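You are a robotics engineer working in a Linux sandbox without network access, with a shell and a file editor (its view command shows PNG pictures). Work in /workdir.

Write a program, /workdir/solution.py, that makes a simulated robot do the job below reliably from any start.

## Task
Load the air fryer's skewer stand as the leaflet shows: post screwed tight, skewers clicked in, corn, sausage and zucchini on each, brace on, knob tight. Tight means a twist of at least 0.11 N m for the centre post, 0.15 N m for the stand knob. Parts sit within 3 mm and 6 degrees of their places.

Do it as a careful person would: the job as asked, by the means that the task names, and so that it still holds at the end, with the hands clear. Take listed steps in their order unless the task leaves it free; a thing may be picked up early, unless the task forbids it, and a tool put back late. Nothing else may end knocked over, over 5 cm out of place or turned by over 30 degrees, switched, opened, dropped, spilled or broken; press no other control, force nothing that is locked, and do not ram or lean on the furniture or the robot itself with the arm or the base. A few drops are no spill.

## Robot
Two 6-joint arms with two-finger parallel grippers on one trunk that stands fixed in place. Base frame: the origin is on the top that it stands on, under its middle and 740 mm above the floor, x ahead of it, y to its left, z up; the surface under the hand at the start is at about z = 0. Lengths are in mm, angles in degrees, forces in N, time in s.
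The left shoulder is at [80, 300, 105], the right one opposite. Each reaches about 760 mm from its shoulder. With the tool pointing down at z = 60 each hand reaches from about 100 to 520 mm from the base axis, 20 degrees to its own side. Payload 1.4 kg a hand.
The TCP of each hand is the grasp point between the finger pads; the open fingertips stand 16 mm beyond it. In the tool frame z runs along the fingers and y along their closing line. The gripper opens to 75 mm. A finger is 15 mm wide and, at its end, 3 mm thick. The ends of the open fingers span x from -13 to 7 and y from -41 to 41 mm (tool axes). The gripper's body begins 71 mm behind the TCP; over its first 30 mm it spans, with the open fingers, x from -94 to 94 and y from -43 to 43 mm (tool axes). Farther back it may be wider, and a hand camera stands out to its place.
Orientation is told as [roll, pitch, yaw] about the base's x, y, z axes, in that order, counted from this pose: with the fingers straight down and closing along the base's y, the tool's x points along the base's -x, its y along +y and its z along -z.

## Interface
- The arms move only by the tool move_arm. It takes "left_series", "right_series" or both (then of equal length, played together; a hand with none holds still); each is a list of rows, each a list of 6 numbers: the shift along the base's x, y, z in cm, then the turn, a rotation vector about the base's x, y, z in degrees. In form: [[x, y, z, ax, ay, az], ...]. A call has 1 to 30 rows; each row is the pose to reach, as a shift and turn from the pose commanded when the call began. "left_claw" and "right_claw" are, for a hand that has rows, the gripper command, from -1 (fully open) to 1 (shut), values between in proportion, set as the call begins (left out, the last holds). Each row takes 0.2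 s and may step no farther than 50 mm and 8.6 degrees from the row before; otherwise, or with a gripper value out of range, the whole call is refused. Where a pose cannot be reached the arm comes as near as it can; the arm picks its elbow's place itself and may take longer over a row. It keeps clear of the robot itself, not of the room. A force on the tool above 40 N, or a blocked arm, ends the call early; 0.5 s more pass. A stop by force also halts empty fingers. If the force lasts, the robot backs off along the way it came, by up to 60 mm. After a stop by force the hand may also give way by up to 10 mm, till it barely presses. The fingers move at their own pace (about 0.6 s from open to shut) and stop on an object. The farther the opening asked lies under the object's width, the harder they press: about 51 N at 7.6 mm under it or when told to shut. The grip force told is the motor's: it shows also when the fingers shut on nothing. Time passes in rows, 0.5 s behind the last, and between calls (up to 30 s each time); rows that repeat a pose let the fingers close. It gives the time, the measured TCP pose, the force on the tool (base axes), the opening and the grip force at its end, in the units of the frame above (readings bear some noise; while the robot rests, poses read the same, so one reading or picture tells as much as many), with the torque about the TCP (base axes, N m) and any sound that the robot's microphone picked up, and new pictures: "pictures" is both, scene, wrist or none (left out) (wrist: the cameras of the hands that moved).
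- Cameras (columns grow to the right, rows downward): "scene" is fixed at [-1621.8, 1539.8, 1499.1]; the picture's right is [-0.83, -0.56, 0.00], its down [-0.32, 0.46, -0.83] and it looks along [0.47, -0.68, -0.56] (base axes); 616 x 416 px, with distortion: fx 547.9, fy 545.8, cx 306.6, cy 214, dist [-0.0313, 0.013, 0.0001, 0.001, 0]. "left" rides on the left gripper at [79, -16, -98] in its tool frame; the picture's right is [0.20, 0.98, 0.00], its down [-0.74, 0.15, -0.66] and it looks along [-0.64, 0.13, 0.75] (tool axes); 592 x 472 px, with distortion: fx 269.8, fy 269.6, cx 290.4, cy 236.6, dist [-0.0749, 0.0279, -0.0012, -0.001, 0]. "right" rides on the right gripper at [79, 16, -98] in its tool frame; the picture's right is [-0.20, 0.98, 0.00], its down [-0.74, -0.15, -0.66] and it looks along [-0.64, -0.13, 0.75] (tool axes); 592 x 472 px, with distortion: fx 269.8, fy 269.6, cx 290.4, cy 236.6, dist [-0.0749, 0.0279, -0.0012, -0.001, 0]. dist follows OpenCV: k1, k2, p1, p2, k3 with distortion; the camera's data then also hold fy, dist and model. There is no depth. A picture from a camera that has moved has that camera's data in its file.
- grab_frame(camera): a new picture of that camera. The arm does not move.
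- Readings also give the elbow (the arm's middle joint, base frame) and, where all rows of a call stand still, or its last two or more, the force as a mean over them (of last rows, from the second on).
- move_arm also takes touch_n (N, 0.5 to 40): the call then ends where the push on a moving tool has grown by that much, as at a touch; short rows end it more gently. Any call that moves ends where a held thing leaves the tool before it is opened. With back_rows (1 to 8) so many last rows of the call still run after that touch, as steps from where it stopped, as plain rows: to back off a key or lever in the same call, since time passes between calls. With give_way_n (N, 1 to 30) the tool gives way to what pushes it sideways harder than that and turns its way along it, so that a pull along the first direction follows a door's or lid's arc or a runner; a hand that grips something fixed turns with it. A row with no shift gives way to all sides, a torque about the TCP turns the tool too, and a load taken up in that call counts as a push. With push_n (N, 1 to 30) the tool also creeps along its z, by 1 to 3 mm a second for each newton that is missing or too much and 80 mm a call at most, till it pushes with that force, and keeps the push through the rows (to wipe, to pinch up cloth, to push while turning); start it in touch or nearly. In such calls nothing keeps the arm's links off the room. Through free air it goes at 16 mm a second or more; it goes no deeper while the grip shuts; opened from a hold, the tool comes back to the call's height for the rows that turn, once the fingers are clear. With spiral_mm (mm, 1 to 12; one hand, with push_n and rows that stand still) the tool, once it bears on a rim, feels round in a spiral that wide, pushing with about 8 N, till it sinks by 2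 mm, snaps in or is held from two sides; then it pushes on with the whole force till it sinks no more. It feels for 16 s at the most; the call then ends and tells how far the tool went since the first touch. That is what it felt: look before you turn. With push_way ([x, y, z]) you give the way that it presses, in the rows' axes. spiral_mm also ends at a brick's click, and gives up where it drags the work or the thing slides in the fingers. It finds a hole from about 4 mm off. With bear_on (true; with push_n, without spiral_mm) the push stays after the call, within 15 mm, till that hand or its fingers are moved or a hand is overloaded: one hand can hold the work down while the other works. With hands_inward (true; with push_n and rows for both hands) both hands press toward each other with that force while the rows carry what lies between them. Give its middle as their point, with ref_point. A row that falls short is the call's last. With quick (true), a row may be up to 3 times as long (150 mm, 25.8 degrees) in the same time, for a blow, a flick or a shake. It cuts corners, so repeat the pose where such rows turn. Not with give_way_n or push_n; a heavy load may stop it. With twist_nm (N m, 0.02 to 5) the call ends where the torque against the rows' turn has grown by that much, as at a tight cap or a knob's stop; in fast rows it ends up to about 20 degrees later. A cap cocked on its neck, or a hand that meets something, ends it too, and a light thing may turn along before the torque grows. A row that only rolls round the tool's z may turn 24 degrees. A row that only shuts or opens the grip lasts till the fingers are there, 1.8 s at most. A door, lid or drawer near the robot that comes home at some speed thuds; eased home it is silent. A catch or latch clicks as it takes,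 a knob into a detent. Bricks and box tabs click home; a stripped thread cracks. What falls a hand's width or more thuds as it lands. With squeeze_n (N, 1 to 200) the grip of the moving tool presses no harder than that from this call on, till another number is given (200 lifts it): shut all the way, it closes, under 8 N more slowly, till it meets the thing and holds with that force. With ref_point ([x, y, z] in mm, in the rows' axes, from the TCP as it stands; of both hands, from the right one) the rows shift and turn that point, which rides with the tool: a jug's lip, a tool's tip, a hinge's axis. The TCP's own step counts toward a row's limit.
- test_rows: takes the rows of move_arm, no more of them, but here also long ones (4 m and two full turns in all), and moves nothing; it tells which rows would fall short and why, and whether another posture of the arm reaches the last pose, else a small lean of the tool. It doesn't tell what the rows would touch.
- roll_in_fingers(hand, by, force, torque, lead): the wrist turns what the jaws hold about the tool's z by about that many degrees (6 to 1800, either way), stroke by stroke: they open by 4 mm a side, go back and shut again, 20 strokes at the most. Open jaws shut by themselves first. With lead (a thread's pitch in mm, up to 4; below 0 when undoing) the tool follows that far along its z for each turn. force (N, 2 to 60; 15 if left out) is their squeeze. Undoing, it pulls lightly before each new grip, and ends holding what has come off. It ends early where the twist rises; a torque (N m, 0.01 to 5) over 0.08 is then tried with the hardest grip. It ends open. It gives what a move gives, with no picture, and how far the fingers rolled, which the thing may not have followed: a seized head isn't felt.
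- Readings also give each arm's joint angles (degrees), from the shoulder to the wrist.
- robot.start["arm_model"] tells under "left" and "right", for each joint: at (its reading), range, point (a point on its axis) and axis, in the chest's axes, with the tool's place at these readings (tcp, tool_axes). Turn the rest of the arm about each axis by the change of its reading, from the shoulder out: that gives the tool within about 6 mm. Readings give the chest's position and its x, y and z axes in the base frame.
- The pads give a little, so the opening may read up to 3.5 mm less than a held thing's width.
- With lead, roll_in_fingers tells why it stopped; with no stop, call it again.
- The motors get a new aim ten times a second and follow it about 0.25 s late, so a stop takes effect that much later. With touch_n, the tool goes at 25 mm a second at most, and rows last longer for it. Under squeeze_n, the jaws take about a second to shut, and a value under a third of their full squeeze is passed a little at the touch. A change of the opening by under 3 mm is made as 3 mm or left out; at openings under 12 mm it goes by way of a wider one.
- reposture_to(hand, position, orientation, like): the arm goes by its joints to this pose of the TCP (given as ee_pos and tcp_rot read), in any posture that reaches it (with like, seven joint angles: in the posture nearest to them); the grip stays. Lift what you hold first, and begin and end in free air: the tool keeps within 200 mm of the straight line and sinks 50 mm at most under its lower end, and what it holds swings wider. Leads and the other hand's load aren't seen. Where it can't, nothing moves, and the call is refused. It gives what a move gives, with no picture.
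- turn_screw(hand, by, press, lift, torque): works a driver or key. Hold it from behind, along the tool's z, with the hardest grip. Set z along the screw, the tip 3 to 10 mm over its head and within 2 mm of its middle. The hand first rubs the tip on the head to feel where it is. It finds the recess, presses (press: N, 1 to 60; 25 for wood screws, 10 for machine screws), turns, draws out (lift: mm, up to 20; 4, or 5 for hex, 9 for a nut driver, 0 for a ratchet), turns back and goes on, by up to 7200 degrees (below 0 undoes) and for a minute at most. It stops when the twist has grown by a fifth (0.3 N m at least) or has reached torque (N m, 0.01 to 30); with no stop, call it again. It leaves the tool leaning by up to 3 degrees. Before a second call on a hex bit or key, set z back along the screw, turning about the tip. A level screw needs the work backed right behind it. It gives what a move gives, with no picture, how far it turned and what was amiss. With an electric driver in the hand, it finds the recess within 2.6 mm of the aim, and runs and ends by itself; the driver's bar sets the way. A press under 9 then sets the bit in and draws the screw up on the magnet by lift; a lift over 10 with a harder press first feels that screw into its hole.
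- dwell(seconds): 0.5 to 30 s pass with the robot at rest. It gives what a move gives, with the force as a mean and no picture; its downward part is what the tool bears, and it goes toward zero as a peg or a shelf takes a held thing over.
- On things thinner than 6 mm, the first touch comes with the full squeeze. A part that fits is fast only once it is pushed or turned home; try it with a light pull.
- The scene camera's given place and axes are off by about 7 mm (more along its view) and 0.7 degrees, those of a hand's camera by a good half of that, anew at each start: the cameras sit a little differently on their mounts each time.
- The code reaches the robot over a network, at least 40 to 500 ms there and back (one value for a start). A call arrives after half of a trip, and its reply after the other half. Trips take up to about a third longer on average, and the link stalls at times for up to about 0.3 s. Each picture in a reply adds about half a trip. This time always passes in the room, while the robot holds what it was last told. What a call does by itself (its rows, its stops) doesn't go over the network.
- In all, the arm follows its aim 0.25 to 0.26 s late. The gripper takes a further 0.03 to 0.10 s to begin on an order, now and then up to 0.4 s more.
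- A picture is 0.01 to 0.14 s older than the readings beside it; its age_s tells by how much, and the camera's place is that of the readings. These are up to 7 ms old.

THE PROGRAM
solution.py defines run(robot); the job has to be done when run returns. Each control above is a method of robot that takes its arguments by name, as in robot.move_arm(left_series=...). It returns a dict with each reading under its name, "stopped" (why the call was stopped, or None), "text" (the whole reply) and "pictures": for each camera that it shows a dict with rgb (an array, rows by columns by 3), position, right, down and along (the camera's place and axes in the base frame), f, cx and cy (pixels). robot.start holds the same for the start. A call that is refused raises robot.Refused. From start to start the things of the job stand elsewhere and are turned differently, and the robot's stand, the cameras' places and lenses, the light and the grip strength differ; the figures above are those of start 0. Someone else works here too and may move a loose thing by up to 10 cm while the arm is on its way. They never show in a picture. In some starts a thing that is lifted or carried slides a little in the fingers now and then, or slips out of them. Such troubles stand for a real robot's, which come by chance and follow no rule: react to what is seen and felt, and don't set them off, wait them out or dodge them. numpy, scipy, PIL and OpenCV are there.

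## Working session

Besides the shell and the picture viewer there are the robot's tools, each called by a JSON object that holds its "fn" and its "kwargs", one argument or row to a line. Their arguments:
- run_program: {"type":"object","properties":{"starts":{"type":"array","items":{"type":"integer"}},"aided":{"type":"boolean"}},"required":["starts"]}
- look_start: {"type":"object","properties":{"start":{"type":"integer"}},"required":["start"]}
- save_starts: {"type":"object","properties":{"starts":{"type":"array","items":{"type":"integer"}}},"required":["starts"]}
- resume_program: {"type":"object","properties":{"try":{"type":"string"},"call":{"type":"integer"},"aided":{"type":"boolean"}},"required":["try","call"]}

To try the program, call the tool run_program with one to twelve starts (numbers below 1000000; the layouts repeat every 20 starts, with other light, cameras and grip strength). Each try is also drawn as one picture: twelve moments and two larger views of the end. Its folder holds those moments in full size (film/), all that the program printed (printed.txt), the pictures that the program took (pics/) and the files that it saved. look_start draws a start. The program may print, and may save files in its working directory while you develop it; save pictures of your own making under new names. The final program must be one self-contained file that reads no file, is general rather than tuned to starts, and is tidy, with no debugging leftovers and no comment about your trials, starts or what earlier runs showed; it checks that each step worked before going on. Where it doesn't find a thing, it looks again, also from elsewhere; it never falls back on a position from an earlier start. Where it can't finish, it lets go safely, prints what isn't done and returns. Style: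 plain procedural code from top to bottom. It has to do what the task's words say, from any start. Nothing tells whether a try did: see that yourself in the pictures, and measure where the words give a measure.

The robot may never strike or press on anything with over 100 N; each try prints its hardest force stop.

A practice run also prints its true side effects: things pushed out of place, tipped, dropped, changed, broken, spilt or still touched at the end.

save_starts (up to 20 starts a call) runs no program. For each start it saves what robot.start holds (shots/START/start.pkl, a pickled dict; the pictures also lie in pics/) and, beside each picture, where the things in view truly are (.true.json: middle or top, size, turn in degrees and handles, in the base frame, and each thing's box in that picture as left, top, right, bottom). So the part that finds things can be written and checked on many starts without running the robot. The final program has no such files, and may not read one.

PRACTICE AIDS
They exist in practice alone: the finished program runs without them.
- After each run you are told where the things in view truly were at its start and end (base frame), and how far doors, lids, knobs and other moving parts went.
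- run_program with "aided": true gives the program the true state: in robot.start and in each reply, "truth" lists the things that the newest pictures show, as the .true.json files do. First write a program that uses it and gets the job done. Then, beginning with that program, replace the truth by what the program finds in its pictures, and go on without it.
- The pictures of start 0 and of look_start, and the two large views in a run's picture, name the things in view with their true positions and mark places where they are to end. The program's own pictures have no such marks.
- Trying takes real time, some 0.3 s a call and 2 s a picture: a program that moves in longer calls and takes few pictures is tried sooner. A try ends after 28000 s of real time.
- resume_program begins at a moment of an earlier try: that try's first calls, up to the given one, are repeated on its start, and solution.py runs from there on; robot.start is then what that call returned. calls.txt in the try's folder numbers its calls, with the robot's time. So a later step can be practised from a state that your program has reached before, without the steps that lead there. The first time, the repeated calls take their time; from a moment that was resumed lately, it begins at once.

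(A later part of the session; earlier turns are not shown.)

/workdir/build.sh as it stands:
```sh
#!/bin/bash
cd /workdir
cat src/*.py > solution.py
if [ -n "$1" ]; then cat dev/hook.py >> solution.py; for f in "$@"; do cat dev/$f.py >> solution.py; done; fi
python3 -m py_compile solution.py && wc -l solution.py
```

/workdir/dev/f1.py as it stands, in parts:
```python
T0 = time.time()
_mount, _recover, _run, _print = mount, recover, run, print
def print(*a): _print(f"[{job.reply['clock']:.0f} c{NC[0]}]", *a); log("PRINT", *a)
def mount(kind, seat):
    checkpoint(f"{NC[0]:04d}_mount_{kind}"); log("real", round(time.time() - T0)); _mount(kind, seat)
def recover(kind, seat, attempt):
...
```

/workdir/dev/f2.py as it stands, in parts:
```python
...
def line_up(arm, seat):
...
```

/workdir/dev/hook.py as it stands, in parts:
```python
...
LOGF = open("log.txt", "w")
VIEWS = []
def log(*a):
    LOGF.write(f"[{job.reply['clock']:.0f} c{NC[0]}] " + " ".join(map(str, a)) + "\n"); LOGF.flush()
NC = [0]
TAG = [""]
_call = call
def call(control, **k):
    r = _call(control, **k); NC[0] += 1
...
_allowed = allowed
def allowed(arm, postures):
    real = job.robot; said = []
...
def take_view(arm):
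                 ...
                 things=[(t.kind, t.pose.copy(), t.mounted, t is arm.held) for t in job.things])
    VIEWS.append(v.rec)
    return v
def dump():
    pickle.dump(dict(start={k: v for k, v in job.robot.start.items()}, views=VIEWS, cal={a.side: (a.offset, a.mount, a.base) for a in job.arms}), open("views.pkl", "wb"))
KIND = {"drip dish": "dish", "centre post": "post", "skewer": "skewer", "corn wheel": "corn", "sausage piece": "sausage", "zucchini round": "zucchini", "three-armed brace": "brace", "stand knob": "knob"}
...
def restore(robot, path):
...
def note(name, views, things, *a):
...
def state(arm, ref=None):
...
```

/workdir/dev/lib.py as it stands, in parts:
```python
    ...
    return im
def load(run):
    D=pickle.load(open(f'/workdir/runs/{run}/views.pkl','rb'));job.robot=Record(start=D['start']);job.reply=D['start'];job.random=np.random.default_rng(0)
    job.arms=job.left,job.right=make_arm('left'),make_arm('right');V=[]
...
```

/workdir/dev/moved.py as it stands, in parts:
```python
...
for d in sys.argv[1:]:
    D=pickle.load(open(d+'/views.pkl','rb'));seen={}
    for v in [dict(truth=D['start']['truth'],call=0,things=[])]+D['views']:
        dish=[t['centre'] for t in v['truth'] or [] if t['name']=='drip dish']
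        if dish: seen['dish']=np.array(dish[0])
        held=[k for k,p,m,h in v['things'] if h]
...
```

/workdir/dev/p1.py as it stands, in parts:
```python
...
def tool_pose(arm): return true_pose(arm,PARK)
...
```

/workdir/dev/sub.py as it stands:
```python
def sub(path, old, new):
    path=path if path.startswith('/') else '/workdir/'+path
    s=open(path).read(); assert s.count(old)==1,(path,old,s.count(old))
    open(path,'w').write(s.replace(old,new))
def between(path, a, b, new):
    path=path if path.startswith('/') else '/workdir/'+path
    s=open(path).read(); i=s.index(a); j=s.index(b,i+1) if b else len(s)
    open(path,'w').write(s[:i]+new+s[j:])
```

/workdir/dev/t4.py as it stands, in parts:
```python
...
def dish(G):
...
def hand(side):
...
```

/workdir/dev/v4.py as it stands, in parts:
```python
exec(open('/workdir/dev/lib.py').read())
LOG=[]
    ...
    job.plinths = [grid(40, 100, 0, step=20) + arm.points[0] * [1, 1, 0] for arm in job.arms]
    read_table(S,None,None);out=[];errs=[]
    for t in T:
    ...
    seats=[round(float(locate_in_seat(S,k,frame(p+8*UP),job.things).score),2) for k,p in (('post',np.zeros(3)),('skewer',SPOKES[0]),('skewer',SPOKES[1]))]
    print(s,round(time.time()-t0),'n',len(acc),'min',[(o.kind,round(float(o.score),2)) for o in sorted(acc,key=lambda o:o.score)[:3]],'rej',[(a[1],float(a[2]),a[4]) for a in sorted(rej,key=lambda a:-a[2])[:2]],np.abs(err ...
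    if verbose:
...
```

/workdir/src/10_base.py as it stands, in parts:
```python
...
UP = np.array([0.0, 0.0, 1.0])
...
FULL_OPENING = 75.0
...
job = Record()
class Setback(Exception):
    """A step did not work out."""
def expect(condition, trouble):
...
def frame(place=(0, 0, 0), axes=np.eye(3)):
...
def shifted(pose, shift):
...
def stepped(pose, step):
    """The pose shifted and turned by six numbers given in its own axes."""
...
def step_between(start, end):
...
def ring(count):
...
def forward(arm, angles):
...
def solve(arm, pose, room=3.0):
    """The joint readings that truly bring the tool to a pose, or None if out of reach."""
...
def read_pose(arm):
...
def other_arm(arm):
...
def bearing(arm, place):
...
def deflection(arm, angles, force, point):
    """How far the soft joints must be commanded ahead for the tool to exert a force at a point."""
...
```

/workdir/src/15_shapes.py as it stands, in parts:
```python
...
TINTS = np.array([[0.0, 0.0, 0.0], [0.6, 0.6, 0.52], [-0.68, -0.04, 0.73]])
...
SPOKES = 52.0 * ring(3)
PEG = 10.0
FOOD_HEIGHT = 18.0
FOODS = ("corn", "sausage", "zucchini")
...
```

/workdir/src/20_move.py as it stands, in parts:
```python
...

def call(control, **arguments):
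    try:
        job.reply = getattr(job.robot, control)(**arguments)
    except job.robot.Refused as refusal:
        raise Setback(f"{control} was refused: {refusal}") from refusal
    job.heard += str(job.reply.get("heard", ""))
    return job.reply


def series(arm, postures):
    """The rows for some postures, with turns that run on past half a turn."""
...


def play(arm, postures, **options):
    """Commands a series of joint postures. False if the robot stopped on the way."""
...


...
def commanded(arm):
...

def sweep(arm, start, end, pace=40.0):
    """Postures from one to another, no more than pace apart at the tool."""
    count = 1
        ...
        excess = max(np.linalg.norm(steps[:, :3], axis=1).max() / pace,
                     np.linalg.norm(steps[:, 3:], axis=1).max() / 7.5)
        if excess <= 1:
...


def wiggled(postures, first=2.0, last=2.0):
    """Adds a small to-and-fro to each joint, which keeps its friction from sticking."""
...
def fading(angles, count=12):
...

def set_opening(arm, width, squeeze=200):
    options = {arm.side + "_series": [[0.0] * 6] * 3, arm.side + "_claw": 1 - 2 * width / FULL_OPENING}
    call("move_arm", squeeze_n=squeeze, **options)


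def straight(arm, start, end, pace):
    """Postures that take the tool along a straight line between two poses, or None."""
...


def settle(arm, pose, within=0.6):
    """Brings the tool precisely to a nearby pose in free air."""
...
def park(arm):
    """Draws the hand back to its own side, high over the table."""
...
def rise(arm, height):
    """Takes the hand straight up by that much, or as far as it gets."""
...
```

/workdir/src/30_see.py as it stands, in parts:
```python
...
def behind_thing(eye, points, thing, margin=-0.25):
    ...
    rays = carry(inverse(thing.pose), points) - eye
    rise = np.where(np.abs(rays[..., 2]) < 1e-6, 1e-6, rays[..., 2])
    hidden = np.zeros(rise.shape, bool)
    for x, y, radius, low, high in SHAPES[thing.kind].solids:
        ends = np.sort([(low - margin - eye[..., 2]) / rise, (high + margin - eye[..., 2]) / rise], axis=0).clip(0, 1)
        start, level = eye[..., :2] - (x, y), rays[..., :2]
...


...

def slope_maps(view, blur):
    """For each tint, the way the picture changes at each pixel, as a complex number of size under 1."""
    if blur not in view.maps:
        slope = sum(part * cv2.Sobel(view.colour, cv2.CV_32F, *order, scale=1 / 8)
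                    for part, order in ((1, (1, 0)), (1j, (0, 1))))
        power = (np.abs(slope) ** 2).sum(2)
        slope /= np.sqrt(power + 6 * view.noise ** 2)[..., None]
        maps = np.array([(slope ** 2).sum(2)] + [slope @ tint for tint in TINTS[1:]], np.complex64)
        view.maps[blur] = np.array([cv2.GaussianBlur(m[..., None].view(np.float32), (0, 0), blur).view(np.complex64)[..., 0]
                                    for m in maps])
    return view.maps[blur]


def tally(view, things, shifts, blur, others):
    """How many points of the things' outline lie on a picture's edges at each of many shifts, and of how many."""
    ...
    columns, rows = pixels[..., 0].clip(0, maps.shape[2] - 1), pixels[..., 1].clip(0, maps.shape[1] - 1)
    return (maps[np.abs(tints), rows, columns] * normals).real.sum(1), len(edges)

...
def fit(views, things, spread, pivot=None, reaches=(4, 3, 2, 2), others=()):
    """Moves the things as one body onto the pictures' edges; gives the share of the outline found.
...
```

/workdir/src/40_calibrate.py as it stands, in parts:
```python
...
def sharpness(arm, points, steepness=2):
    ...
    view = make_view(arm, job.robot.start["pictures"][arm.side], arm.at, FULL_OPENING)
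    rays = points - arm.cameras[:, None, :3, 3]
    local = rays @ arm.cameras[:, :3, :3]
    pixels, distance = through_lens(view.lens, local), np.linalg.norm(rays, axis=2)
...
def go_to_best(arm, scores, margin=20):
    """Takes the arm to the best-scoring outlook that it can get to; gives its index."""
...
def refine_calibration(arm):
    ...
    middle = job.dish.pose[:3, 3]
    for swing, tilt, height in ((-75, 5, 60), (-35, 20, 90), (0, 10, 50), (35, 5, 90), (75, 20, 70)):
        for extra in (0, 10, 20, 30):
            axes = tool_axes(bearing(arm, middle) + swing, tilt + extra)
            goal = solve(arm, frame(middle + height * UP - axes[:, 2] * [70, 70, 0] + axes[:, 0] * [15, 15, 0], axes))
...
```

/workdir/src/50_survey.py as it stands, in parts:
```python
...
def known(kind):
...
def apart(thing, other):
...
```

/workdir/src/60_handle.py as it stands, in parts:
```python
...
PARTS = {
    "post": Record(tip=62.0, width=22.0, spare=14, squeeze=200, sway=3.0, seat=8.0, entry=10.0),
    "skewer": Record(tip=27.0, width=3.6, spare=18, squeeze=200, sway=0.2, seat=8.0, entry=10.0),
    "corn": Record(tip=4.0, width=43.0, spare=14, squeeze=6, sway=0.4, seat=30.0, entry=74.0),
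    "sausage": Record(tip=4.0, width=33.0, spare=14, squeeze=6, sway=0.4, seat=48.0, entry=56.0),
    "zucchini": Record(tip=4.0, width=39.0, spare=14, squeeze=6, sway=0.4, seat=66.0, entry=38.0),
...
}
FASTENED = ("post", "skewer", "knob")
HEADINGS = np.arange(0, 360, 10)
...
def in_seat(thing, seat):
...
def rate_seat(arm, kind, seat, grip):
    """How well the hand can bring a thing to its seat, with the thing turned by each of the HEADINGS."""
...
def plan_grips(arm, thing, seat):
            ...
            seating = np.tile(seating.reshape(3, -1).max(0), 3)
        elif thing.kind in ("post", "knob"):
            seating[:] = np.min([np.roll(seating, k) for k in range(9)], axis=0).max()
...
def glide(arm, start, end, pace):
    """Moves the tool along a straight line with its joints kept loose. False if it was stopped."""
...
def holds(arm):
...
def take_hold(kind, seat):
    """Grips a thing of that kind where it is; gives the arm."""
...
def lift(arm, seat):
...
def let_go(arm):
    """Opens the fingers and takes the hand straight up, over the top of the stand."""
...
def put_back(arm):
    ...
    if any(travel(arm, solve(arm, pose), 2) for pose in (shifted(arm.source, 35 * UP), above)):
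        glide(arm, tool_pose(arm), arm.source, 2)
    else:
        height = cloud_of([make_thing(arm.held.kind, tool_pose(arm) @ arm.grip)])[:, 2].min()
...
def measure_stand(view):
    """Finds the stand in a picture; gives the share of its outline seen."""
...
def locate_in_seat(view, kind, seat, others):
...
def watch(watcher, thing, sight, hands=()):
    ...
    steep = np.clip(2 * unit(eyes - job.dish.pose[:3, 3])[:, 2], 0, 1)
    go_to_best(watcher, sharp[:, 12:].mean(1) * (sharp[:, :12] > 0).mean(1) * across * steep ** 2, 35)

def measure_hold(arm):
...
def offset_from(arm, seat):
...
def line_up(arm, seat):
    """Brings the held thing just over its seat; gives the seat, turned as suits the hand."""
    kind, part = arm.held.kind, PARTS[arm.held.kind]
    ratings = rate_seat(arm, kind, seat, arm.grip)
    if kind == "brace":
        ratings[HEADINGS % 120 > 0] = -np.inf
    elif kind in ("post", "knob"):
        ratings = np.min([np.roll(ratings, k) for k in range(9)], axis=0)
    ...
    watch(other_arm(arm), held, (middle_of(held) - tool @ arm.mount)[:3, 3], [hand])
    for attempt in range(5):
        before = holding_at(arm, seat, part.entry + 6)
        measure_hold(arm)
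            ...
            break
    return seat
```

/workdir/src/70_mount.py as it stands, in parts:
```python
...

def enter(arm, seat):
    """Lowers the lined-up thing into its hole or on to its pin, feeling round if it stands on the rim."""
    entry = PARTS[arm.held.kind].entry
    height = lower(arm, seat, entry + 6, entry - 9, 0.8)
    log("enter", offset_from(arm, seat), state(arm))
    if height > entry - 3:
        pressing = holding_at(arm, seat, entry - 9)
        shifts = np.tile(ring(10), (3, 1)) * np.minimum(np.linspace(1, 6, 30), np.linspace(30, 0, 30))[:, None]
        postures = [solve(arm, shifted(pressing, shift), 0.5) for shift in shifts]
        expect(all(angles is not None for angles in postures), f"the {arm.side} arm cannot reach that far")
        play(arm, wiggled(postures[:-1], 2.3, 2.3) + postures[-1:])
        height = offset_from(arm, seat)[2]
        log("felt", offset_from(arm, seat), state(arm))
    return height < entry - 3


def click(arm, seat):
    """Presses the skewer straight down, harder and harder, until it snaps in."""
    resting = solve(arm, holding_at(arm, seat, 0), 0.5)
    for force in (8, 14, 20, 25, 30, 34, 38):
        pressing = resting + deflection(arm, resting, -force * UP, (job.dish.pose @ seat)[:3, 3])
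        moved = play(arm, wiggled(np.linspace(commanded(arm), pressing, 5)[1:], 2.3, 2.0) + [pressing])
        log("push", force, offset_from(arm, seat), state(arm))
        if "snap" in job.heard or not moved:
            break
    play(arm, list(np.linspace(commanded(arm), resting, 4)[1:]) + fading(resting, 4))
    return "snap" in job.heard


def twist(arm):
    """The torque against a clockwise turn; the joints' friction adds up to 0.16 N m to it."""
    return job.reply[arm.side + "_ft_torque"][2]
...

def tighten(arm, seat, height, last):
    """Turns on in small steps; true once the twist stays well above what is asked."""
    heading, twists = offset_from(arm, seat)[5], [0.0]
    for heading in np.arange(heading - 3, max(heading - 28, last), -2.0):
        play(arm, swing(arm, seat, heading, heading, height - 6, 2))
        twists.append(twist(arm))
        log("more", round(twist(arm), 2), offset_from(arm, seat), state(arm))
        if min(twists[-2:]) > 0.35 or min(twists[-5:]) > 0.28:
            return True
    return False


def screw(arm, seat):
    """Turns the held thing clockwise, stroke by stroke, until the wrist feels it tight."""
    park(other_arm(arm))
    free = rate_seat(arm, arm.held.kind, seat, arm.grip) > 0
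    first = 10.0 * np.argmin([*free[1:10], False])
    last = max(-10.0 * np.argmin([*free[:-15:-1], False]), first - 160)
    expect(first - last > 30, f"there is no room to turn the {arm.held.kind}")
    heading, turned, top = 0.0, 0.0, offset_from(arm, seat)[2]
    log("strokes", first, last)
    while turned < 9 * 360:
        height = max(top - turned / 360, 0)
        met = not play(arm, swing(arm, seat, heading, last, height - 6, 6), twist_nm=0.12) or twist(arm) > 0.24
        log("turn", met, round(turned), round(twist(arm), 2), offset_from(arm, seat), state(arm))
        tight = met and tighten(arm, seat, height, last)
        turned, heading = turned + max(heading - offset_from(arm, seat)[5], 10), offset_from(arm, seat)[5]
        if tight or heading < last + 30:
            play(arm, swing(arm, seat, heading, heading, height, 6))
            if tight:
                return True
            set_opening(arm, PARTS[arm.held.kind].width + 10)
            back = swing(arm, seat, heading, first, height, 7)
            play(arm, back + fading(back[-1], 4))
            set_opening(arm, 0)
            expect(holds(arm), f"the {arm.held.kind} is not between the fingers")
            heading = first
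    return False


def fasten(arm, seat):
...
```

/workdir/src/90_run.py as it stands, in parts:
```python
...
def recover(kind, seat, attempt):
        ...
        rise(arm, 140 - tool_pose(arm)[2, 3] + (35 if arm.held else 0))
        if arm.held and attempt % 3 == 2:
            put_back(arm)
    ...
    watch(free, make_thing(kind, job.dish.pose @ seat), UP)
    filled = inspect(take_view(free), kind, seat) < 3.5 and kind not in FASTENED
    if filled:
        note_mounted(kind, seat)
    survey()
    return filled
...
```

View /tmp/m.png

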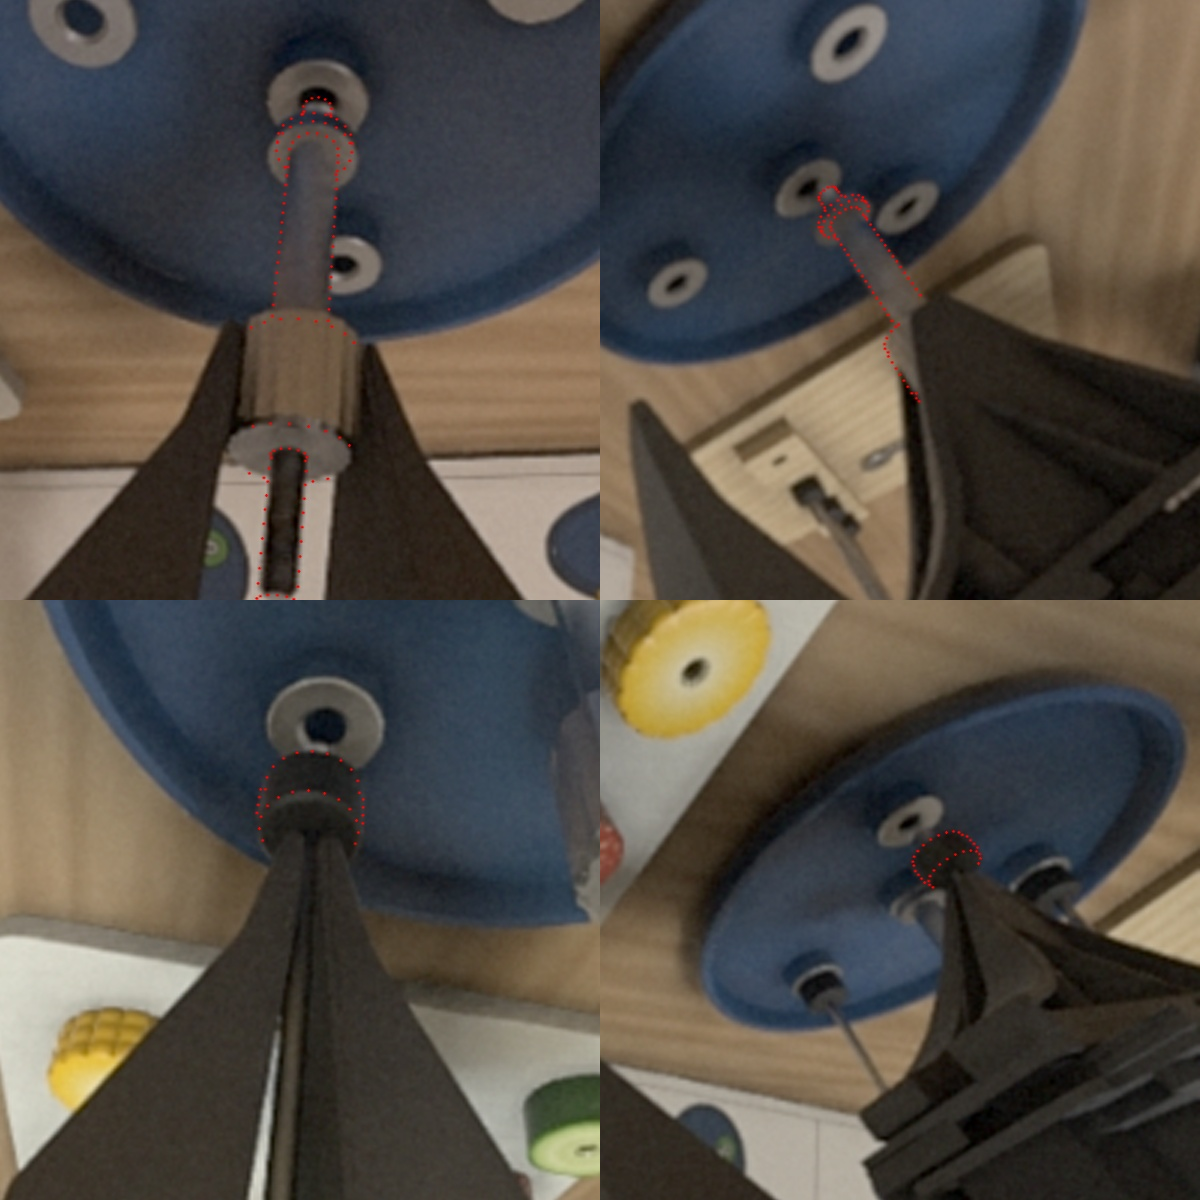

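```bash
cd /workdir; python3 - <<'E'
exec(open('dev/sub.py').read())
between('src/20_move.py','def call(','def series','''def call(control, **arguments):
    try:
        job.reply = getattr(job.robot, control)(**arguments)
    except job.robot.Refused as refusal:
        raise Setback(f"{control} was refused: {refusal}") from refusal
    job.heard += str(job.reply.get("heard", ""))
    return job.reply


''')
between('src/20_move.py','def play(','def allowed','''def move(arm, postures, **options):
    """Commands up to 30 postures. False if the robot stopped on the way."""
    reply = call("move_arm", **series(arm, postures), **options)
    stopped = reply["stopped"] or "out of reach" in reply["text"]
    arm.command = read_pose(arm) if stopped else forward(arm, postures[-1])
    return not stopped


def play(arm, postures, **options):
    """Commands any series of postures, with more in between where they lie far apart."""
    postures = [step for a, b in zip([commanded(arm), *postures], postures) for step in sweep(arm, a, b, 45, 8.2)]
    return all(move(arm, postures[first:first + 30], **options) for first in range(0, len(postures), 30))


''')
sub('src/20_move.py','''def sweep(arm, start, end, pace=40.0):
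    """Postures from one to another, no more than pace apart at the tool."""''','''def sweep(arm, start, end, pace=40.0, angle=7.5):
    """Postures from one to another, no more than a pace and an angle apart at the tool."""''')
sub('src/20_move.py','.max() / 7.5)','.max() / angle)')
between('src/20_move.py','def set_opening','def straight','''def set_opening(arm, width, squeeze=200):
    move(arm, [commanded(arm)] * 3, squeeze_n=squeeze, **{arm.side + "_claw": 1 - 2 * width / FULL_OPENING})


''')
between('src/30_see.py','def slope_maps','def tally','''def slope_maps(view, blur):
    """For each tint, the way the picture changes at each pixel, as a vector of up to 127 steps."""
    if blur not in view.maps:
        slope = sum(part * cv2.Sobel(view.colour, cv2.CV_32F, *order, scale=1 / 8)
                    for part, order in ((1, (1, 0)), (1j, (0, 1))))
        slope /= np.sqrt((np.abs(slope) ** 2).sum(2) + 6 * view.noise ** 2)[..., None]
        maps = [(slope ** 2).sum(2)] + [slope @ tint for tint in TINTS[1:]]
        maps = [cv2.GaussianBlur(np.dstack([part.real, part.imag]), (0, 0), blur) for part in maps]
        view.maps[blur] = np.round(np.clip(maps, -1, 1) * 127).astype(np.int8)
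    return view.maps[blur]


''')
sub('src/30_see.py','''    return (maps[np.abs(tints), rows, columns] * normals).real.sum(1), len(edges)''',
'''    slopes = maps[np.abs(tints), rows, columns].reshape(len(shifts), -1)
    return slopes @ np.c_[normals.real, -normals.imag].ravel().astype(np.float32) / 127, len(edges)''')
sub('src/30_see.py','''    rise = np.where(np.abs(rays[..., 2]) < 1e-6, 1e-6, rays[..., 2])
    hidden = np.zeros(rise.shape, bool)''','''    climb = np.where(np.abs(rays[..., 2]) < 1e-6, 1e-6, rays[..., 2])
    hidden = np.zeros(climb.shape, bool)''')
sub('src/30_see.py','''        ends = np.sort([(low - margin - eye[..., 2]) / rise, (high + margin - eye[..., 2]) / rise], axis=0).clip(0, 1)''',
'''        ends = np.sort([(z - eye[..., 2]) / climb for z in (low - margin, high + margin)], axis=0).clip(0, 1)''')
sub('src/15_shapes.py','PEG = 10.0\n','')
sub('src/40_calibrate.py','''    rays = points - arm.cameras[:, None, :3, 3]
    local = rays @ arm.cameras[:, :3, :3]''','''    rays = (points - arm.cameras[:, None, :3, 3]).astype(np.float32)
    local = rays @ arm.cameras[:, :3, :3].astype(np.float32)''')
sub('src/40_calibrate.py','for swing, tilt, height in ((-75','for aside, tilt, height in ((-75')
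sub('src/40_calibrate.py','bearing(arm, middle) + swing,','bearing(arm, middle) + aside,')
sub('src/60_handle.py','Record(tip=27.0, width=3.6','Record(tip=25.0, width=3.6')
sub('src/60_handle.py','''    kind, part = arm.held.kind, PARTS[arm.held.kind]
    ratings =''','''    kind, part = arm.held.kind, PARTS[arm.held.kind]
    park(other_arm(arm))
    ratings =''')
between('src/70_mount.py','def click','def twist','''def click(arm, seat):
    """Presses the skewer straight down, harder and harder, until it snaps in."""
    for force in (6, 11, 16, 20, 24, 28, 32):
        resting = solve(arm, holding_at(arm, seat, offset_from(arm, seat)[2]), 0.5)
        expect(resting is not None, f"the {arm.side} arm cannot reach that far")
        pressing = resting + deflection(arm, resting, -force * UP, (job.dish.pose @ seat)[:3, 3])
        moved = play(arm, wiggled(np.linspace(commanded(arm), pressing, 5)[1:], 2.3, 2.0) + [pressing])
        log("push", force, offset_from(arm, seat), state(arm))
        if "snap" in job.heard or not moved:
            break
    play(arm, list(np.linspace(commanded(arm), resting, 4)[1:]) + fading(resting, 4))
    return "snap" in job.heard


''')
# dev: stream views to disk, log memory
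sub('dev/hook.py','    VIEWS.append(v.rec)\n','''    pickle.dump(v.rec, VIEWF); VIEWF.flush(); VIEWS.append(dict(truth=v.truth))
''')
sub('dev/hook.py','VIEWS = []\n','VIEWS = []\nVIEWF = open("stream.pkl", "wb")\nimport resource\ndef mem(): return resource.getrusage(resource.RUSAGE_SELF).ru_maxrss // 1024\n')
sub('dev/hook.py','views=VIEWS,','')
sub('dev/f1.py','log("real", round(time.time() - T0)); _mount','log("real", round(time.time() - T0), "mem", mem()); _mount')
sub('dev/lib.py',"def load(run):\n    D=pickle.load(open(f'/workdir/runs/{run}/views.pkl','rb'));",'''def load_views(d):
    D=pickle.load(open(d+'/views.pkl','rb'))
    if 'views' not in D:
        D['views']=[];f=open(d+'/stream.pkl','rb')
        while f.peek(1): D['views'].append(pickle.load(f))
    return D
def load(run):
    D=load_views(f'/workdir/runs/{run}');''')
sub('dev/moved.py',"    D=pickle.load(open(d+'/views.pkl','rb'));seen={}","""    D=pickle.load(open(d+'/views.pkl','rb'));seen={}
    if 'views' not in D:
        D['views']=[];f=open(d+'/stream.pkl','rb')
        while f.peek(1): D['views'].append(pickle.load(f))""")
E
sed -i 's/read_table(S,None,None)/read_table(S)/' dev/v4.py; cat >> dev/v4.py <<'E'
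import resource;print('mem',resource.getrusage(resource.RUSAGE_SELF).ru_maxrss//1024)
E
OMP_NUM_THREADS=1 python3 dev/v4.py 3 | cut -c1-250; python3 -c "
import cv2,scipy.optimize,scipy.ndimage,scipy.spatial,resource;print(resource.getrusage(resource.RUSAGE_SELF).ru_maxrss//1024)"
```

```text
90Traceback (most recent call last):
  File "/workdir/dev/v4.py", line 17, in <module>
    seats=[round(float(locate_in_seat(S,k,frame(p+8*UP),job.things).score),2) for k,p in (('post',np.zeros(3)),('skewer',SPOKES[0]),('skewer',SPOKES[1]))]
                       ~~~~~~~~~~~~~~^^^^^^^^^^^^^^^^^^^^^^^^^^^^^^
  File "SRC", line 1378, in locate_in_seat
  File "SRC", line 738, in search
  File "SRC", line 718, in match
  File "SRC", line 703, in tally
  File "SRC", line 663, in outline
AttributeError: 'list' object has no attribute 'pose'
```

```bash
cd /workdir; sed -i '/seats=\[round/d; s/,seats,out/,out/' dev/v4.py; OMP_NUM_THREADS=1 python3 dev/v4.py 3 5 | cut -c1-250
cat > dev/g1.py <<'E'
def pecks(arm, seat, step=1.5):
    entry = PARTS[arm.held.kind].entry; out = []
    for y in (-2, -1, 0, 1, 2):
        row = ""
        for x in (-2, -1, 0, 1, 2):
            s = shifted(seat, [x * step, y * step, 0])
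            settle(arm, holding_at(arm, s, entry + 4), 0.6)
            o0 = offset_from(arm, seat)
            h = lower(arm, s, entry + 4, entry - 8, 0.8)
            log("peck", arm.held.kind, x * step, y * step, o0[:3], offset_from(arm, seat)[:3], state(arm))
            row += f"{h - entry:6.1f}"
            lower(arm, s, entry - 8, entry + 6, 2)
        out.append(row)
    _print(arm.held.kind); _print("\n".join(out))
    measure_hold(arm); log("after", offset_from(arm, seat))
def _run(robot):
    restore(robot, "/workdir/runs/021_start106/ck_0123_mount_post.pkl")
    for kind, place in (("skewer", SPOKES[1]), ("corn", SPOKES[1]), ("post", np.zeros(3))):
        seat = frame(place + PARTS[kind].seat * UP); job.heard = ""
        arm = take_hold(kind, seat); lift(arm, seat); seat = line_up(arm, seat)
        pecks(arm, seat)
        if kind == "post": break
        settle(arm, holding_at(arm, seat, PARTS[kind].entry + 6), 0.6)
        log("enter", enter(arm, seat), fasten(arm, seat)); thing = arm.held; let_go(arm); job.things.remove(thing)
        inspect(take_view(arm), kind, seat); note_mounted(kind, seat)
E
./build.sh f1 g1
```

```text
3 29 n 15 min [('post', 0.44), ('skewer', 0.46), ('skewer', 0.47)] rej [('skewer', 0.3, 85), ('brace', 0.18, 10)] [4.5 0.2] []
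5 32 n 15 min [('post', 0.39), ('sausage', 0.5), ('skewer', 0.5)] rej [('post', 0.2, 90), ('brace', 0.16, 17)] [7.6 2.9] []
mem 388
1860 solution.py
```

{"fn": "resume_program", "kwargs": {
  "try": "021_start106",
  "call": 123,
  "aided": true
}}

```text
start 106: the program ran to its end; ended at 1601 s after 430 calls; force stops 0; side effects: sk post is still touched; picture: runs/022_start106/film.png
truly, at the start (base frame, mm): drip dish middle [248.0, -114.0, 9.0], turned -90.0 degrees; corn wheel middle [319.0, -411.0, 19.0], turned -89.0 degrees; corn wheel middle [364.0, -496.0, 14.0], turned 126.0 degrees; sausage piece middle [161.0, -487.0, 9.0], turned 44.0 degrees; sausage piece middle [277.0, -288.0, 19.0], turned 53.0 degrees; sausage piece middle [395.0, -381.0, 15.0], turned 27.0 degrees; zucchini round middle [344.0, -289.0, 19.0], turned 172.0 degrees; three-armed brace middle [243.0, 155.0, 16.0], turned -90.0 degrees; centre post middle [320.0, 59.0, 66.0], turned -90.0 degrees; skewer middle [320.0, 103.0, 61.0], turned -90.0 degrees; stand knob middle [235.0, 63.0, 19.0], turned 90.0 degrees; vegetable board middle [275.0, -360.0, 5.0], turned -90.0 degrees; skewer board middle [270.0, 125.0, 12.0], turned -90.0 degrees; skewer stand leaflet middle [530.0, -101.0, 133.0], turned -89.0 degrees
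truly, at the end (base frame, mm): drip dish middle [247.0, -113.0, 9.0], turned -91.0 degrees; corn wheel middle [208.0, -289.0, 19.0], turned -84.0 degrees; corn wheel middle [319.0, -411.0, 19.0], turned -90.0 degrees; corn wheel middle [222.0, -67.0, 39.0], turned -95.0 degrees; sausage piece middle [161.0, -487.0, 9.0], turned 44.0 degrees; sausage piece middle [277.0, -288.0, 19.0], turned 53.0 degrees; sausage piece middle [395.0, -381.0, 15.0], turned 27.0 degrees; zucchini round middle [205.0, -361.0, 19.0], turned -70.0 degrees; zucchini round middle [344.0, -289.0, 19.0], turned 172.0 degrees; three-armed brace middle [243.0, 155.0, 16.0], turned -90.0 degrees; centre post middle [250.0, -109.0, 76.0], turned -65.0 degrees; skewer middle [222.0, -68.0, 56.0], turned 163.0 degrees; skewer middle [320.0, 147.0, 61.0], turned -90.0 degrees; skewer middle [320.0, 103.0, 61.0], turned -90.0 degrees; stand knob middle [235.0, 63.0, 19.0], turned 90.0 degrees; vegetable board middle [275.0, -360.0, 5.0], turned -90.0 degrees
skewer
  -0.3  -0.4  -0.4  -0.6  -0.4
  -0.4  -2.2  -1.7  -6.6  -0.3
  -2.0  -6.0  -5.6  -7.0  -0.1
  -1.9  -4.6  -5.8  -4.6  -0.4
  -0.4  -6.0  -5.2  -0.5  -0.3
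corn
  -5.6  -5.8  -6.3  -5.8  -6.8
  -5.9  -6.3  -6.2  -8.0  -6.6
  -6.0  -7.3  -6.8  -7.7  -7.0
  -4.9  -5.6  -6.1  -6.5   0.7
   0.5  -7.0  -6.6  -0.1  -6.7
post
   0.1   0.2  -0.1   0.2   0.2
  -4.5  -4.7  -4.6   0.2   0.0
   0.0  -4.7  -4.8  -4.7   0.0
  -4.8  -2.3  -4.7  -4.9   0.1
  -0.0   0.2   0.1   0.1   0.3
```

```bash
cd /workdir; python3 - <<'E'
exec(open('dev/sub.py').read())
between('src/60_handle.py','    for attempt in range(5):\n        before',None,'''    return seat


def aim(arm, seat):
    """Measures and corrects until the held thing hangs just over the seat."""
    for _ in range(5):
        measure_hold(arm)
        goal = holding_at(arm, seat, PARTS[arm.held.kind].entry + 5)
        change = step_between(tool_pose(arm), goal)
        log("offset", offset_from(arm, seat), "change", change)
        settle(arm, goal)
        if np.linalg.norm(change[:3]) < 3.5 and np.linalg.norm(change[3:]) < 1.5:
            break
''')
sub('src/60_handle.py','"""Brings the held thing just over its seat; gives the seat, turned as suits the hand."""','"""Carries the held thing over its seat and has the other hand watch; gives the seat, turned as suits the hand."""')
between('src/70_mount.py','def enter','def click','''def enter(arm, seat):
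    """Lowers the held thing into its hole or on to its pin, trying round about if it lands on the rim.

    Gives the seat, shifted to where the thing went in.
    """
    entry = PARTS[arm.held.kind].entry
    for shift in [*np.zeros((2, 3)), *(2.8 * ring(6))]:
        beside = shifted(seat, shift)
        aim(arm, beside)
        height = lower(arm, beside, entry + 5, entry - 9, 0.8)
        if entry - 3.5 < height < entry - 1:
            height = lower(arm, beside, entry - 9, entry - 12, 0.25)
        log("enter", offset_from(arm, seat), state(arm))
        if height < entry - 3.2 and holds(arm):
            return beside
        lower(arm, beside, entry - 9, entry + 6, 2)
    raise Setback(f"the {arm.held.kind} did not go in")


''')
E
cat > dev/g2.py <<'E'
def tr(arm):
    v = take_view(arm); T = {t["name"]: t for t in v.truth}
    return f"knob {T.get('stand knob', {}).get('yaw')} dish {T.get('drip dish', {}).get('yaw')} post {T.get('centre post', {}).get('yaw')}"
def _run(robot):
    restore(robot, "/workdir/runs/021_start111/ck_0615_mount_knob.pkl"); NC[0] = 734
    arm = job.left; arm.command = read_pose(arm); job.right.command = read_pose(job.right)
    V = [v for v in pickle.load(open("/workdir/runs/021_start111/views.pkl", "rb"))["views"] if v["call"] < 734][-1]
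    job.dish.pose = [p for k, p, m, h in V["things"] if k == "dish"][0]; del V
    arm.held = known("knob")[0]; seat = frame(102 * UP)
    arm.grip = inverse(tool_pose(arm)) @ job.dish.pose @ seat
    log("start", tr(arm))
    for h in np.arange(-3, -50, -2.0):
        play(arm, swing(arm, seat, h, h, -6, 2)); tw = twist(arm); s = state(arm)
        log("more", h, round(tw, 2), round(offset_from(arm, seat)[5], 1), tr(arm), s)
    for limit in (0.2, 0.3):
        h = offset_from(arm, seat)[5]
        play(arm, swing(arm, seat, h, h, 0, 6)); log("relaxed", twist(arm), tr(arm))
        set_opening(arm, 40); back = swing(arm, seat, h, 20, 0, 7); play(arm, back + fading(back[-1], 4)); set_opening(arm, 0)
        log("regrip", twist(arm), tr(arm), state(arm))
        ok = play(arm, swing(arm, seat, 20, -9, -6, 1), twist_nm=limit)
        log("limit", limit, ok, twist(arm), offset_from(arm, seat), tr(arm), job.reply["text"][-300:])
E
./build.sh f1 g2
```

```text
1863 solution.py
```

{"fn": "resume_program", "kwargs": {
  "try": "021_start111",
  "call": 734,
  "aided": true
}}

```text
start 111: the program ran to its end; ended at 1933 s after 65 calls; force stops 0; side effects: sk knob is still touched; picture: runs/023_start111/film.png
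truly, at the start (base frame, mm): drip dish middle [258.0, -12.0, 9.0], turned -93.0 degrees; corn wheel middle [208.0, -189.0, 19.0], turned -84.0 degrees; corn wheel middle [321.0, -305.0, 19.0], turned 138.0 degrees; corn wheel middle [398.0, -292.0, 15.0], turned -90.0 degrees; sausage piece middle [277.0, -188.0, 19.0], turned 53.0 degrees; zucchini round middle [338.0, -417.0, 9.0], turned -174.0 degrees; zucchini round middle [344.0, -149.0, 19.0], turned 10.0 degrees; three-armed brace middle [230.0, 266.0, 16.0], turned -173.0 degrees; centre post middle [320.0, 159.0, 66.0], turned -90.0 degrees; skewer middle [320.0, 291.0, 61.0], turned -90.0 degrees; skewer middle [320.0, 247.0, 61.0], turned -90.0 degrees; skewer middle [320.0, 203.0, 61.0], turned -90.0 degrees; vegetable board middle [275.0, -260.0, 5.0], turned -90.0 degrees; skewer board middle [270.0, 225.0, 12.0], turned -90.0 degrees; skewer stand leaflet middle [515.0, -15.0, 133.0], turned -88.0 degrees; basil plant middle [575.0, -611.0, 125.0], turned -90.0 degrees
truly, at the end (base frame, mm): drip dish middle [258.0, -12.0, 9.0], turned -93.0 degrees; corn wheel middle [235.0, 36.0, 39.0], turned -10.0 degrees; corn wheel middle [310.0, -14.0, 39.0], turned 173.0 degrees; corn wheel middle [229.0, -55.0, 39.0], turned 24.0 degrees; sausage piece middle [311.0, -14.0, 57.0], turned -78.0 degrees; sausage piece middle [235.0, 36.0, 57.0], turned 122.0 degrees; sausage piece middle [231.0, -55.0, 57.0], turned 20.0 degrees; zucchini round middle [230.0, -54.0, 75.0], turned 5.0 degrees; zucchini round middle [310.0, -14.0, 75.0], turned -69.0 degrees; zucchini round middle [234.0, 36.0, 75.0], turned 55.0 degrees; three-armed brace middle [251.0, -22.0, 96.0], turned 146.0 degrees; centre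 post middle [258.0, -12.0, 61.0], turned -65.0 degrees; skewer middle [230.0, -55.0, 56.0], turned -175.0 degrees; skewer middle [235.0, 35.0, 56.0], turned 137.0 degrees; skewer middle [310.0, -15.0, 56.0], turned -76.0 degrees; stand knob middle [258.0, -12.0, 111.0], turned 104.0 degrees
```

```bash
cd /workdir/runs; cut -c1-260 023_start111/log.txt; grep "turn False" 021_start111/log.txt | awk '{printf "%s ", $6}'; echo;  grep "turn False" 021_start109/log.txt | awk '{printf "%s ", $6}'
```

```text
[1894 c735] start knob 135.0 dish -93.0 post -65.0
[1895 c737] more -3.0 0.2 -1.4 knob 134.0 dish -93.0 post -65.0 dq [ 0.01  0.01  1.29 -1.18 -0.14 -1.55] F [2.4, -4.1, 6.0] T [0.27, -0.1, 0.2] w 28.0 g 59.2
[1896 c739] more -5.0 0.25 -2.7 knob 133.0 dish -93.0 post -65.0 dq [-0.04  0.23  0.96 -0.89 -0.34 -2.27] F [0.1, -2.1, 2.9] T [0.26, -0.1, 0.25] w 28.0 g 59.0
[1897 c741] more -7.0 0.28 -4.5 knob 132.0 dish -93.0 post -65.0 dq [ 0.03  0.24  0.94 -0.84 -0.31 -2.5 ] F [-0.5, -0.8, 2.3] T [0.26, -0.08, 0.28] w 28.0 g 58.6
[1898 c743] more -9.0 0.31 -6.6 knob 130.0 dish -93.0 post -65.0 dq [ 0.04  0.35  0.83 -0.7  -0.24 -2.38] F [2.3, -6.2, 6.3] T [0.26, -0.13, 0.31] w 28.0 g 59.1
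[1899 c745] more -11.0 0.29 -8.3 knob 129.0 dish -93.0 post -65.0 dq [ 0.1   0.24  0.93 -0.77 -0.28 -2.62] F [-0.1, -2.1, 3.4] T [0.29, -0.1, 0.29] w 27.8 g 59.2
[1900 c747] more -13.0 0.38 -10.3 knob 127.0 dish -93.0 post -65.0 dq [ 0.17  0.35  0.78 -0.57 -0.11 -2.54] F [0.0, -2.8, 3.4] T [0.3, -0.14, 0.38] w 27.8 g 58.8
[1901 c749] more -15.0 0.38 -11.9 knob 126.0 dish -93.0 post -65.0 dq [ 0.23  0.36  0.77 -0.54 -0.08 -2.87] F [0.3, -2.4, 3.7] T [0.31, -0.16, 0.38] w 27.8 g 59.3
[1902 c751] more -17.0 0.39 -13.8 knob 124.0 dish -93.0 post -65.0 dq [ 0.26  0.35  0.77 -0.51 -0.03 -3.04] F [0.3, -3.2, 4.3] T [0.24, -0.14, 0.39] w 27.8 g 59.4
[1903 c753] more -19.0 0.44 -15.3 knob 123.0 dish -93.0 post -65.0 dq [ 0.19  0.32  0.81 -0.51 -0.22 -3.5 ] F [-0.6, -1.1, 3.4] T [0.15, -0.01, 0.44] w 27.8 g 59.0
[1904 c755] more -21.0 0.44 -17.1 knob 122.0 dish -93.0 post -65.0 dq [ 0.18  0.44  0.67 -0.35 -0.19 -3.8 ] F [1.2, -3.4, 5.6] T [0.24, -0.12, 0.44] w 27.8 g 58.7
[1905 c757] more -23.0 0.46 -19.0 knob 120.0 dish -93.0 post -65.0 dq [ 0.2   0.4   0.69 -0.32 -0.12 -3.88] F [0.6, -2.8, 3.4] T [0.19, -0.09, 0.46] w 27.8 g 59.1
[1906 c759] more -25.0 0.49 -21.0 knob 118.0 dish -93.0 post -65.0 dq [ 0.26  0.47  0.6  -0.18 -0.01 -3.82] F [0.0, -2.9, 5.6] T [0.16, -0.12, 0.49] w 27.8 g 58.1
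[1906 c761] more -27.0 0.53 -22.5 knob 117.0 dish -93.0 post -65.0 dq [ 0.23  0.46  0.6  -0.14 -0.11 -4.35] F [-0.9, -0.9, 2.3] T [0.06, -0.08, 0.53] w 27.8 g 58.5
[1907 c763] more -29.0 0.68 -24.4 knob 116.0 dish -93.0 post -65.0 dq [ 0.23  0.45  0.62 -0.12 -0.13 -4.44] F [-1.9, 0.3, 1.9] T [0.1, -0.1, 0.68] w 27.8 g 59.0
[1908 c765] more -31.0 0.68 -26.2 knob 115.0 dish -93.0 post -65.0 dq [ 0.26  0.5   0.55  0.01 -0.05 -4.61] F [-3.4, 0.1, 2.2] T [0.06, -0.16, 0.68] w 27.8 g 58.9
[1909 c767] more -33.0 0.74 -28.0 knob 114.0 dish -93.0 post -65.0 dq [ 0.32  0.52  0.54  0.1   0.04 -4.76] F [-0.1, -3.5, 3.5] T [0.16, -0.12, 0.74] w 27.8 g 59.4
[1910 c769] more -35.0 0.68 -29.8 knob 113.0 dish -93.0 post -65.0 dq [ 0.3   0.48  0.57  0.14  0.   -4.98] F [-1.2, -1.4, 2.8] T [0.08, -0.18, 0.68] w 27.8 g 59.0
[1911 c771] more -37.0 0.68 -31.6 knob 111.0 dish -93.0 post -65.0 dq [ 0.31  0.46  0.59  0.16 -0.03 -5.17] F [-0.8, -1.4, 3.7] T [0.09, -0.13, 0.68] w 27.8 g 58.4
[1912 c773] more -39.0 0.75 -33.5 knob 110.0 dish -93.0 post -65.0 dq [ 0.35  0.51  0.52  0.28  0.09 -5.24] F [-0.3, -2.2, 3.0] T [0.1, -0.17, 0.75] w 27.8 g 58.8
[1913 c775] more -41.0 0.75 -35.2 knob 108.0 dish -93.0 post -65.0 dq [ 0.35  0.59  0.41  0.44  0.08 -5.54] F [-1.5, -1.3, 2.5] T [0.08, -0.11, 0.75] w 27.8 g 59.5
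[1914 c777] more -43.0 0.79 -37.3 knob 107.0 dish -93.0 post -65.0 dq [ 0.37  0.53  0.5   0.4   0.19 -5.52] F [-1.6, -0.9, 3.4] T [0.06, -0.15, 0.79] w 28.0 g 59.2
[1915 c779] more -45.0 0.83 -38.9 knob 106.0 dish -93.0 post -65.0 dq [ 0.43  0.58  0.41  0.52  0.28 -5.86] F [-1.0, -0.8, 3.8] T [0.11, -0.21, 0.83] w 28.0 g 58.1
[1916 c781] more -47.0 0.89 -41.1 knob 105.0 dish -93.0 post -65.0 dq [ 0.37  0.55  0.43  0.47  0.18 -5.73] F [-2.8, 0.1, 3.2] T [0.08, -0.33, 0.89] w 28.0 g 59.2
[1917 c783] more -49.0 0.82 -42.8 knob 104.0 dish -93.0 post -65.0 dq [ 0.4   0.66  0.28  0.63  0.21 -5.92] F [-1.6, -1.5, 1.5] T [0.03, -0.11, 0.82] w 28.2 g 58.9
[1918 c785] relaxed -0.11 knob 105.0 dish -93.0 post -65.0
[1924 c789] regrip 0.02 knob 104.0 dish -93.0 post -65.0 dq [-0.3  -0.16 -0.1  -0.22 -0.63 -0.42] F [-0.3, -0.3, -0.5] T [0.08, -0.05, 0.02] w 28.8 g 59.2
[1926 c790]   !! move_arm stopped in row 3 (left hand): the torque grew by the amount asked; the commanded pose is now the measured one {'stopped in row 3 (left hand)': 'the torque grew by the amount asked; the commanded pose is now the measured one'} []
[1926 c791] limit 0.2 False 0.0 [-1.11  0.9  -1.66  0.75 -0.33 20.14] knob 105.0 dish -93.0 post -65.0 lbow: [-15.9, -247.0, 344.0]
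left joints allow a turn about the tool's z of: [160.0, -80.0]
chest position: [-0.0, 0.1, 104.9]
chest axes: [[1.0, 0.0, 0.0], [0.0, 1.0, 0.0], [0.0, 0.0, 1.0]]
stopped in row 3 (left hand): the torque grew by the amount asked; the commanded pose is now the measured one
[1926 c793] relaxed 0.04 knob 105.0 dish -93.0 post -65.0
[1931 c797] regrip 0.03 knob 104.0 dish -93.0 post -65.0 dq [ 0.01 -0.05 -0.17 -0.06  0.13  0.4 ] F [-0.1, -0.9, 0.2] T [0.03, -0.05, 0.03] w 28.8 g 59.0
[1933 c798]   !! move_arm stopped in row 4 (left hand): the torque grew by the amount asked; the commanded pose is now the measured one {'stopped in row 4 (left hand)': 'the torque grew by the amount asked; the commanded pose is now the measured one'} []
[1933 c799] limit 0.3 False -0.02 [-1.24  0.55 -1.1  -0.05  0.02 19.46] knob 104.0 dish -93.0 post -65.0 lbow: [-15.9, -247.0, 344.0]
left joints allow a turn about the tool's z of: [160.0, -80.0]
chest position: [-0.0, 0.1, 104.9]
chest axes: [[1.0, 0.0, 0.0], [0.0, 1.0, 0.0], [0.0, 0.0, 1.0]]
stopped in row 4 (left hand): the torque grew by the amount asked; the commanded pose is now the measured one
[1933 c799] real 2623
0.09 0.08 0.09 0.07 0.09 0.05 0.09 0.08 0.1 0.1 0.06 0.08 0.09 0.09 0.07 0.09 0.09 0.13 0.08 0.08 0.08 0.07 0.05 0.07 0.08 0.1 0.03 
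0.08 0.1 0.09 0.05 0.01 0.1 0.11 0.07 0.1 0.04 0.06 0.07 0.09 0.06 0.07 0.09 0.04 0.07 0.1 0.03 0.07 0.08 0.08 0.09 
```

```bash
cd /workdir; python3 - <<'E'
exec(open('dev/sub.py').read())
between('src/70_mount.py','def tighten',None,'''def tighten(arm, seat, height, last):
    """Turns on in small steps; true once the twist stays well above what is asked."""
    heading, twists = offset_from(arm, seat)[5], [0.0]
    for heading in np.arange(heading - 3, max(heading - 40, last), -2.0):
        play(arm, swing(arm, seat, heading, heading, height - 6, 2))
        twists.append(twist(arm) - TIGHT[arm.held.kind])
        log("more", round(twist(arm), 2), offset_from(arm, seat), state(arm))
        if min(twists[-2:]) > 0.25 or min(twists[-5:]) > 0.18:
            return True
    return False


def screw(arm, seat):
    """Turns the held thing clockwise, stroke by stroke, until it is tight right at the start of a stroke."""
    park(other_arm(arm))
    free = rate_seat(arm, arm.held.kind, seat, arm.grip) > 0
    first = 10.0 * np.argmin([*free[1:10], False])
    last = max(-10.0 * np.argmin([*free[:-15:-1], False]), first - 160)
    expect(first - last > 30, f"there is no room to turn the {arm.held.kind}")
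    heading, turned, top = 0.0, 0.0, offset_from(arm, seat)[2]
    log("strokes", first, last)
    while turned < 9 * 360:
        height = max(top - turned / 360, 0)
        met = not play(arm, swing(arm, seat, heading, last, height - 6, 6), twist_nm=0.12) or twist(arm) > 0.24
        log("turn", met, round(turned), round(twist(arm), 2), offset_from(arm, seat), state(arm))
        tight = met and tighten(arm, seat, height, last)
        turned, heading = turned + max(heading - offset_from(arm, seat)[5], 10), offset_from(arm, seat)[5]
        if tight or heading < last + 30:
            play(arm, swing(arm, seat, heading, heading, height, 6))
            if tight and heading > first - 45:
                return True
            set_opening(arm, PARTS[arm.held.kind].width + 10)
            back = swing(arm, seat, heading, first, height, 7)
            play(arm, back + fading(back[-1], 4))
            set_opening(arm, 0)
            expect(holds(arm), f"the {arm.held.kind} is not between the fingers")
            heading = first
    return False


def fasten(arm, seat):
    """Brings the entered thing home in the way that it needs; tells whether that was felt or heard."""
    if arm.held.kind == "skewer":
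        return click(arm, seat)
    if arm.held.kind in TIGHT:
        return screw(arm, seat)
    lower(arm, seat, PARTS[arm.held.kind].entry - 9, 6, 3)
    lower(arm, seat, 6, -5, 1.0)
    log("down", offset_from(arm, seat), state(arm))
    return True


def inspect(view, kind, seat):
    """Notes what a picture shows in the seat; true if a thing of that kind is down in it and was fastened."""
    expect(measure_stand(view) > 0.4, "the stand is not where it was")
    job.things = [thing for thing in job.things if thing not in known(kind) or not in_seat(thing, seat)]
    thing = locate_in_seat(view, kind, seat, job.things)
    share = fit([view], [thing], [1, 1, 2, 0.5, 0.5, 1], others=job.things)
    height = step_between(job.dish.pose @ seat, thing.pose)[2]
    note("inspect", view, [thing], share, thing.score, height)
    if share > 0.3 and thing.score > 0.18:
        job.things.append(thing)
        if height < 7 and (job.fastened or kind not in FASTENED):
            thing.mounted, thing.pose = True, job.dish.pose @ seat
    return thing.mounted


def mount(kind, seat):
    """Takes a thing of that kind, or goes on with the one in hand, and fixes it in its seat."""
    job.heard, job.fastened, entered = "", False, False
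    arm = next((arm for arm in job.arms if arm.held), None)
    if arm is None:
        arm = take_hold(kind, seat)
        entered = kind in FASTENED and in_seat(arm.held, seat)
        if not entered:
            lift(arm, seat)
    if entered:
        aimed = stepped(seat, [0, 0, 0, 0, 0, offset_from(arm, seat)[5]])
    else:
        aimed = enter(arm, line_up(arm, seat))
    thing = arm.held
    try:
        job.fastened = fasten(arm, aimed)
    finally:
        let_go(arm)
        job.things.remove(thing)
    expect(inspect(take_view(arm), kind, seat), f"the {kind} is not home")
''')
sub('src/60_handle.py','FASTENED = ("post", "skewer", "knob")','TIGHT = {"post": 0.11, "knob": 0.15}\nFASTENED = ("skewer", *TIGHT)')
sub('src/60_handle.py','elif thing.kind in ("post", "knob"):','elif thing.kind in TIGHT:')
sub('src/60_handle.py','elif kind in ("post", "knob"):','elif kind in TIGHT:')
sub('src/60_handle.py','''        glide(arm, tool_pose(arm), arm.source, 2)
''','''        glide(arm, tool_pose(arm), shifted(arm.source, 15 * UP), 3)
        settle(arm, shifted(arm.source, 15 * UP))
        glide(arm, tool_pose(arm), shifted(arm.source, -2 * UP), 0.8)
''')
sub('src/90_run.py','''    filled = inspect(take_view(free), kind, seat) < 3.5 and kind not in FASTENED
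    if filled:
        note_mounted(kind, seat)
''','''    filled = inspect(take_view(free), kind, seat)
''')
sub('src/90_run.py','if arm.held and attempt % 3 == 2:','if arm.held and attempt % 3 == 0:')
sub('src/60_handle.py','''    go_to_best(watcher, sharp[:, 12:].mean(1) * (sharp[:, :12] > 0).mean(1) * across * steep ** 2, 35)''',
'''    variety = job.random.uniform(0.8, 1, len(eyes))
    go_to_best(watcher, sharp[:, 12:].mean(1) * (sharp[:, :12] > 0).mean(1) * across * steep ** 2 * variety, 35)''')
E
./build.sh f1; python3 dev/names.py
```

```text
1839 solution.py
unused ['jtorque', 'restore', 'truth_things']
```

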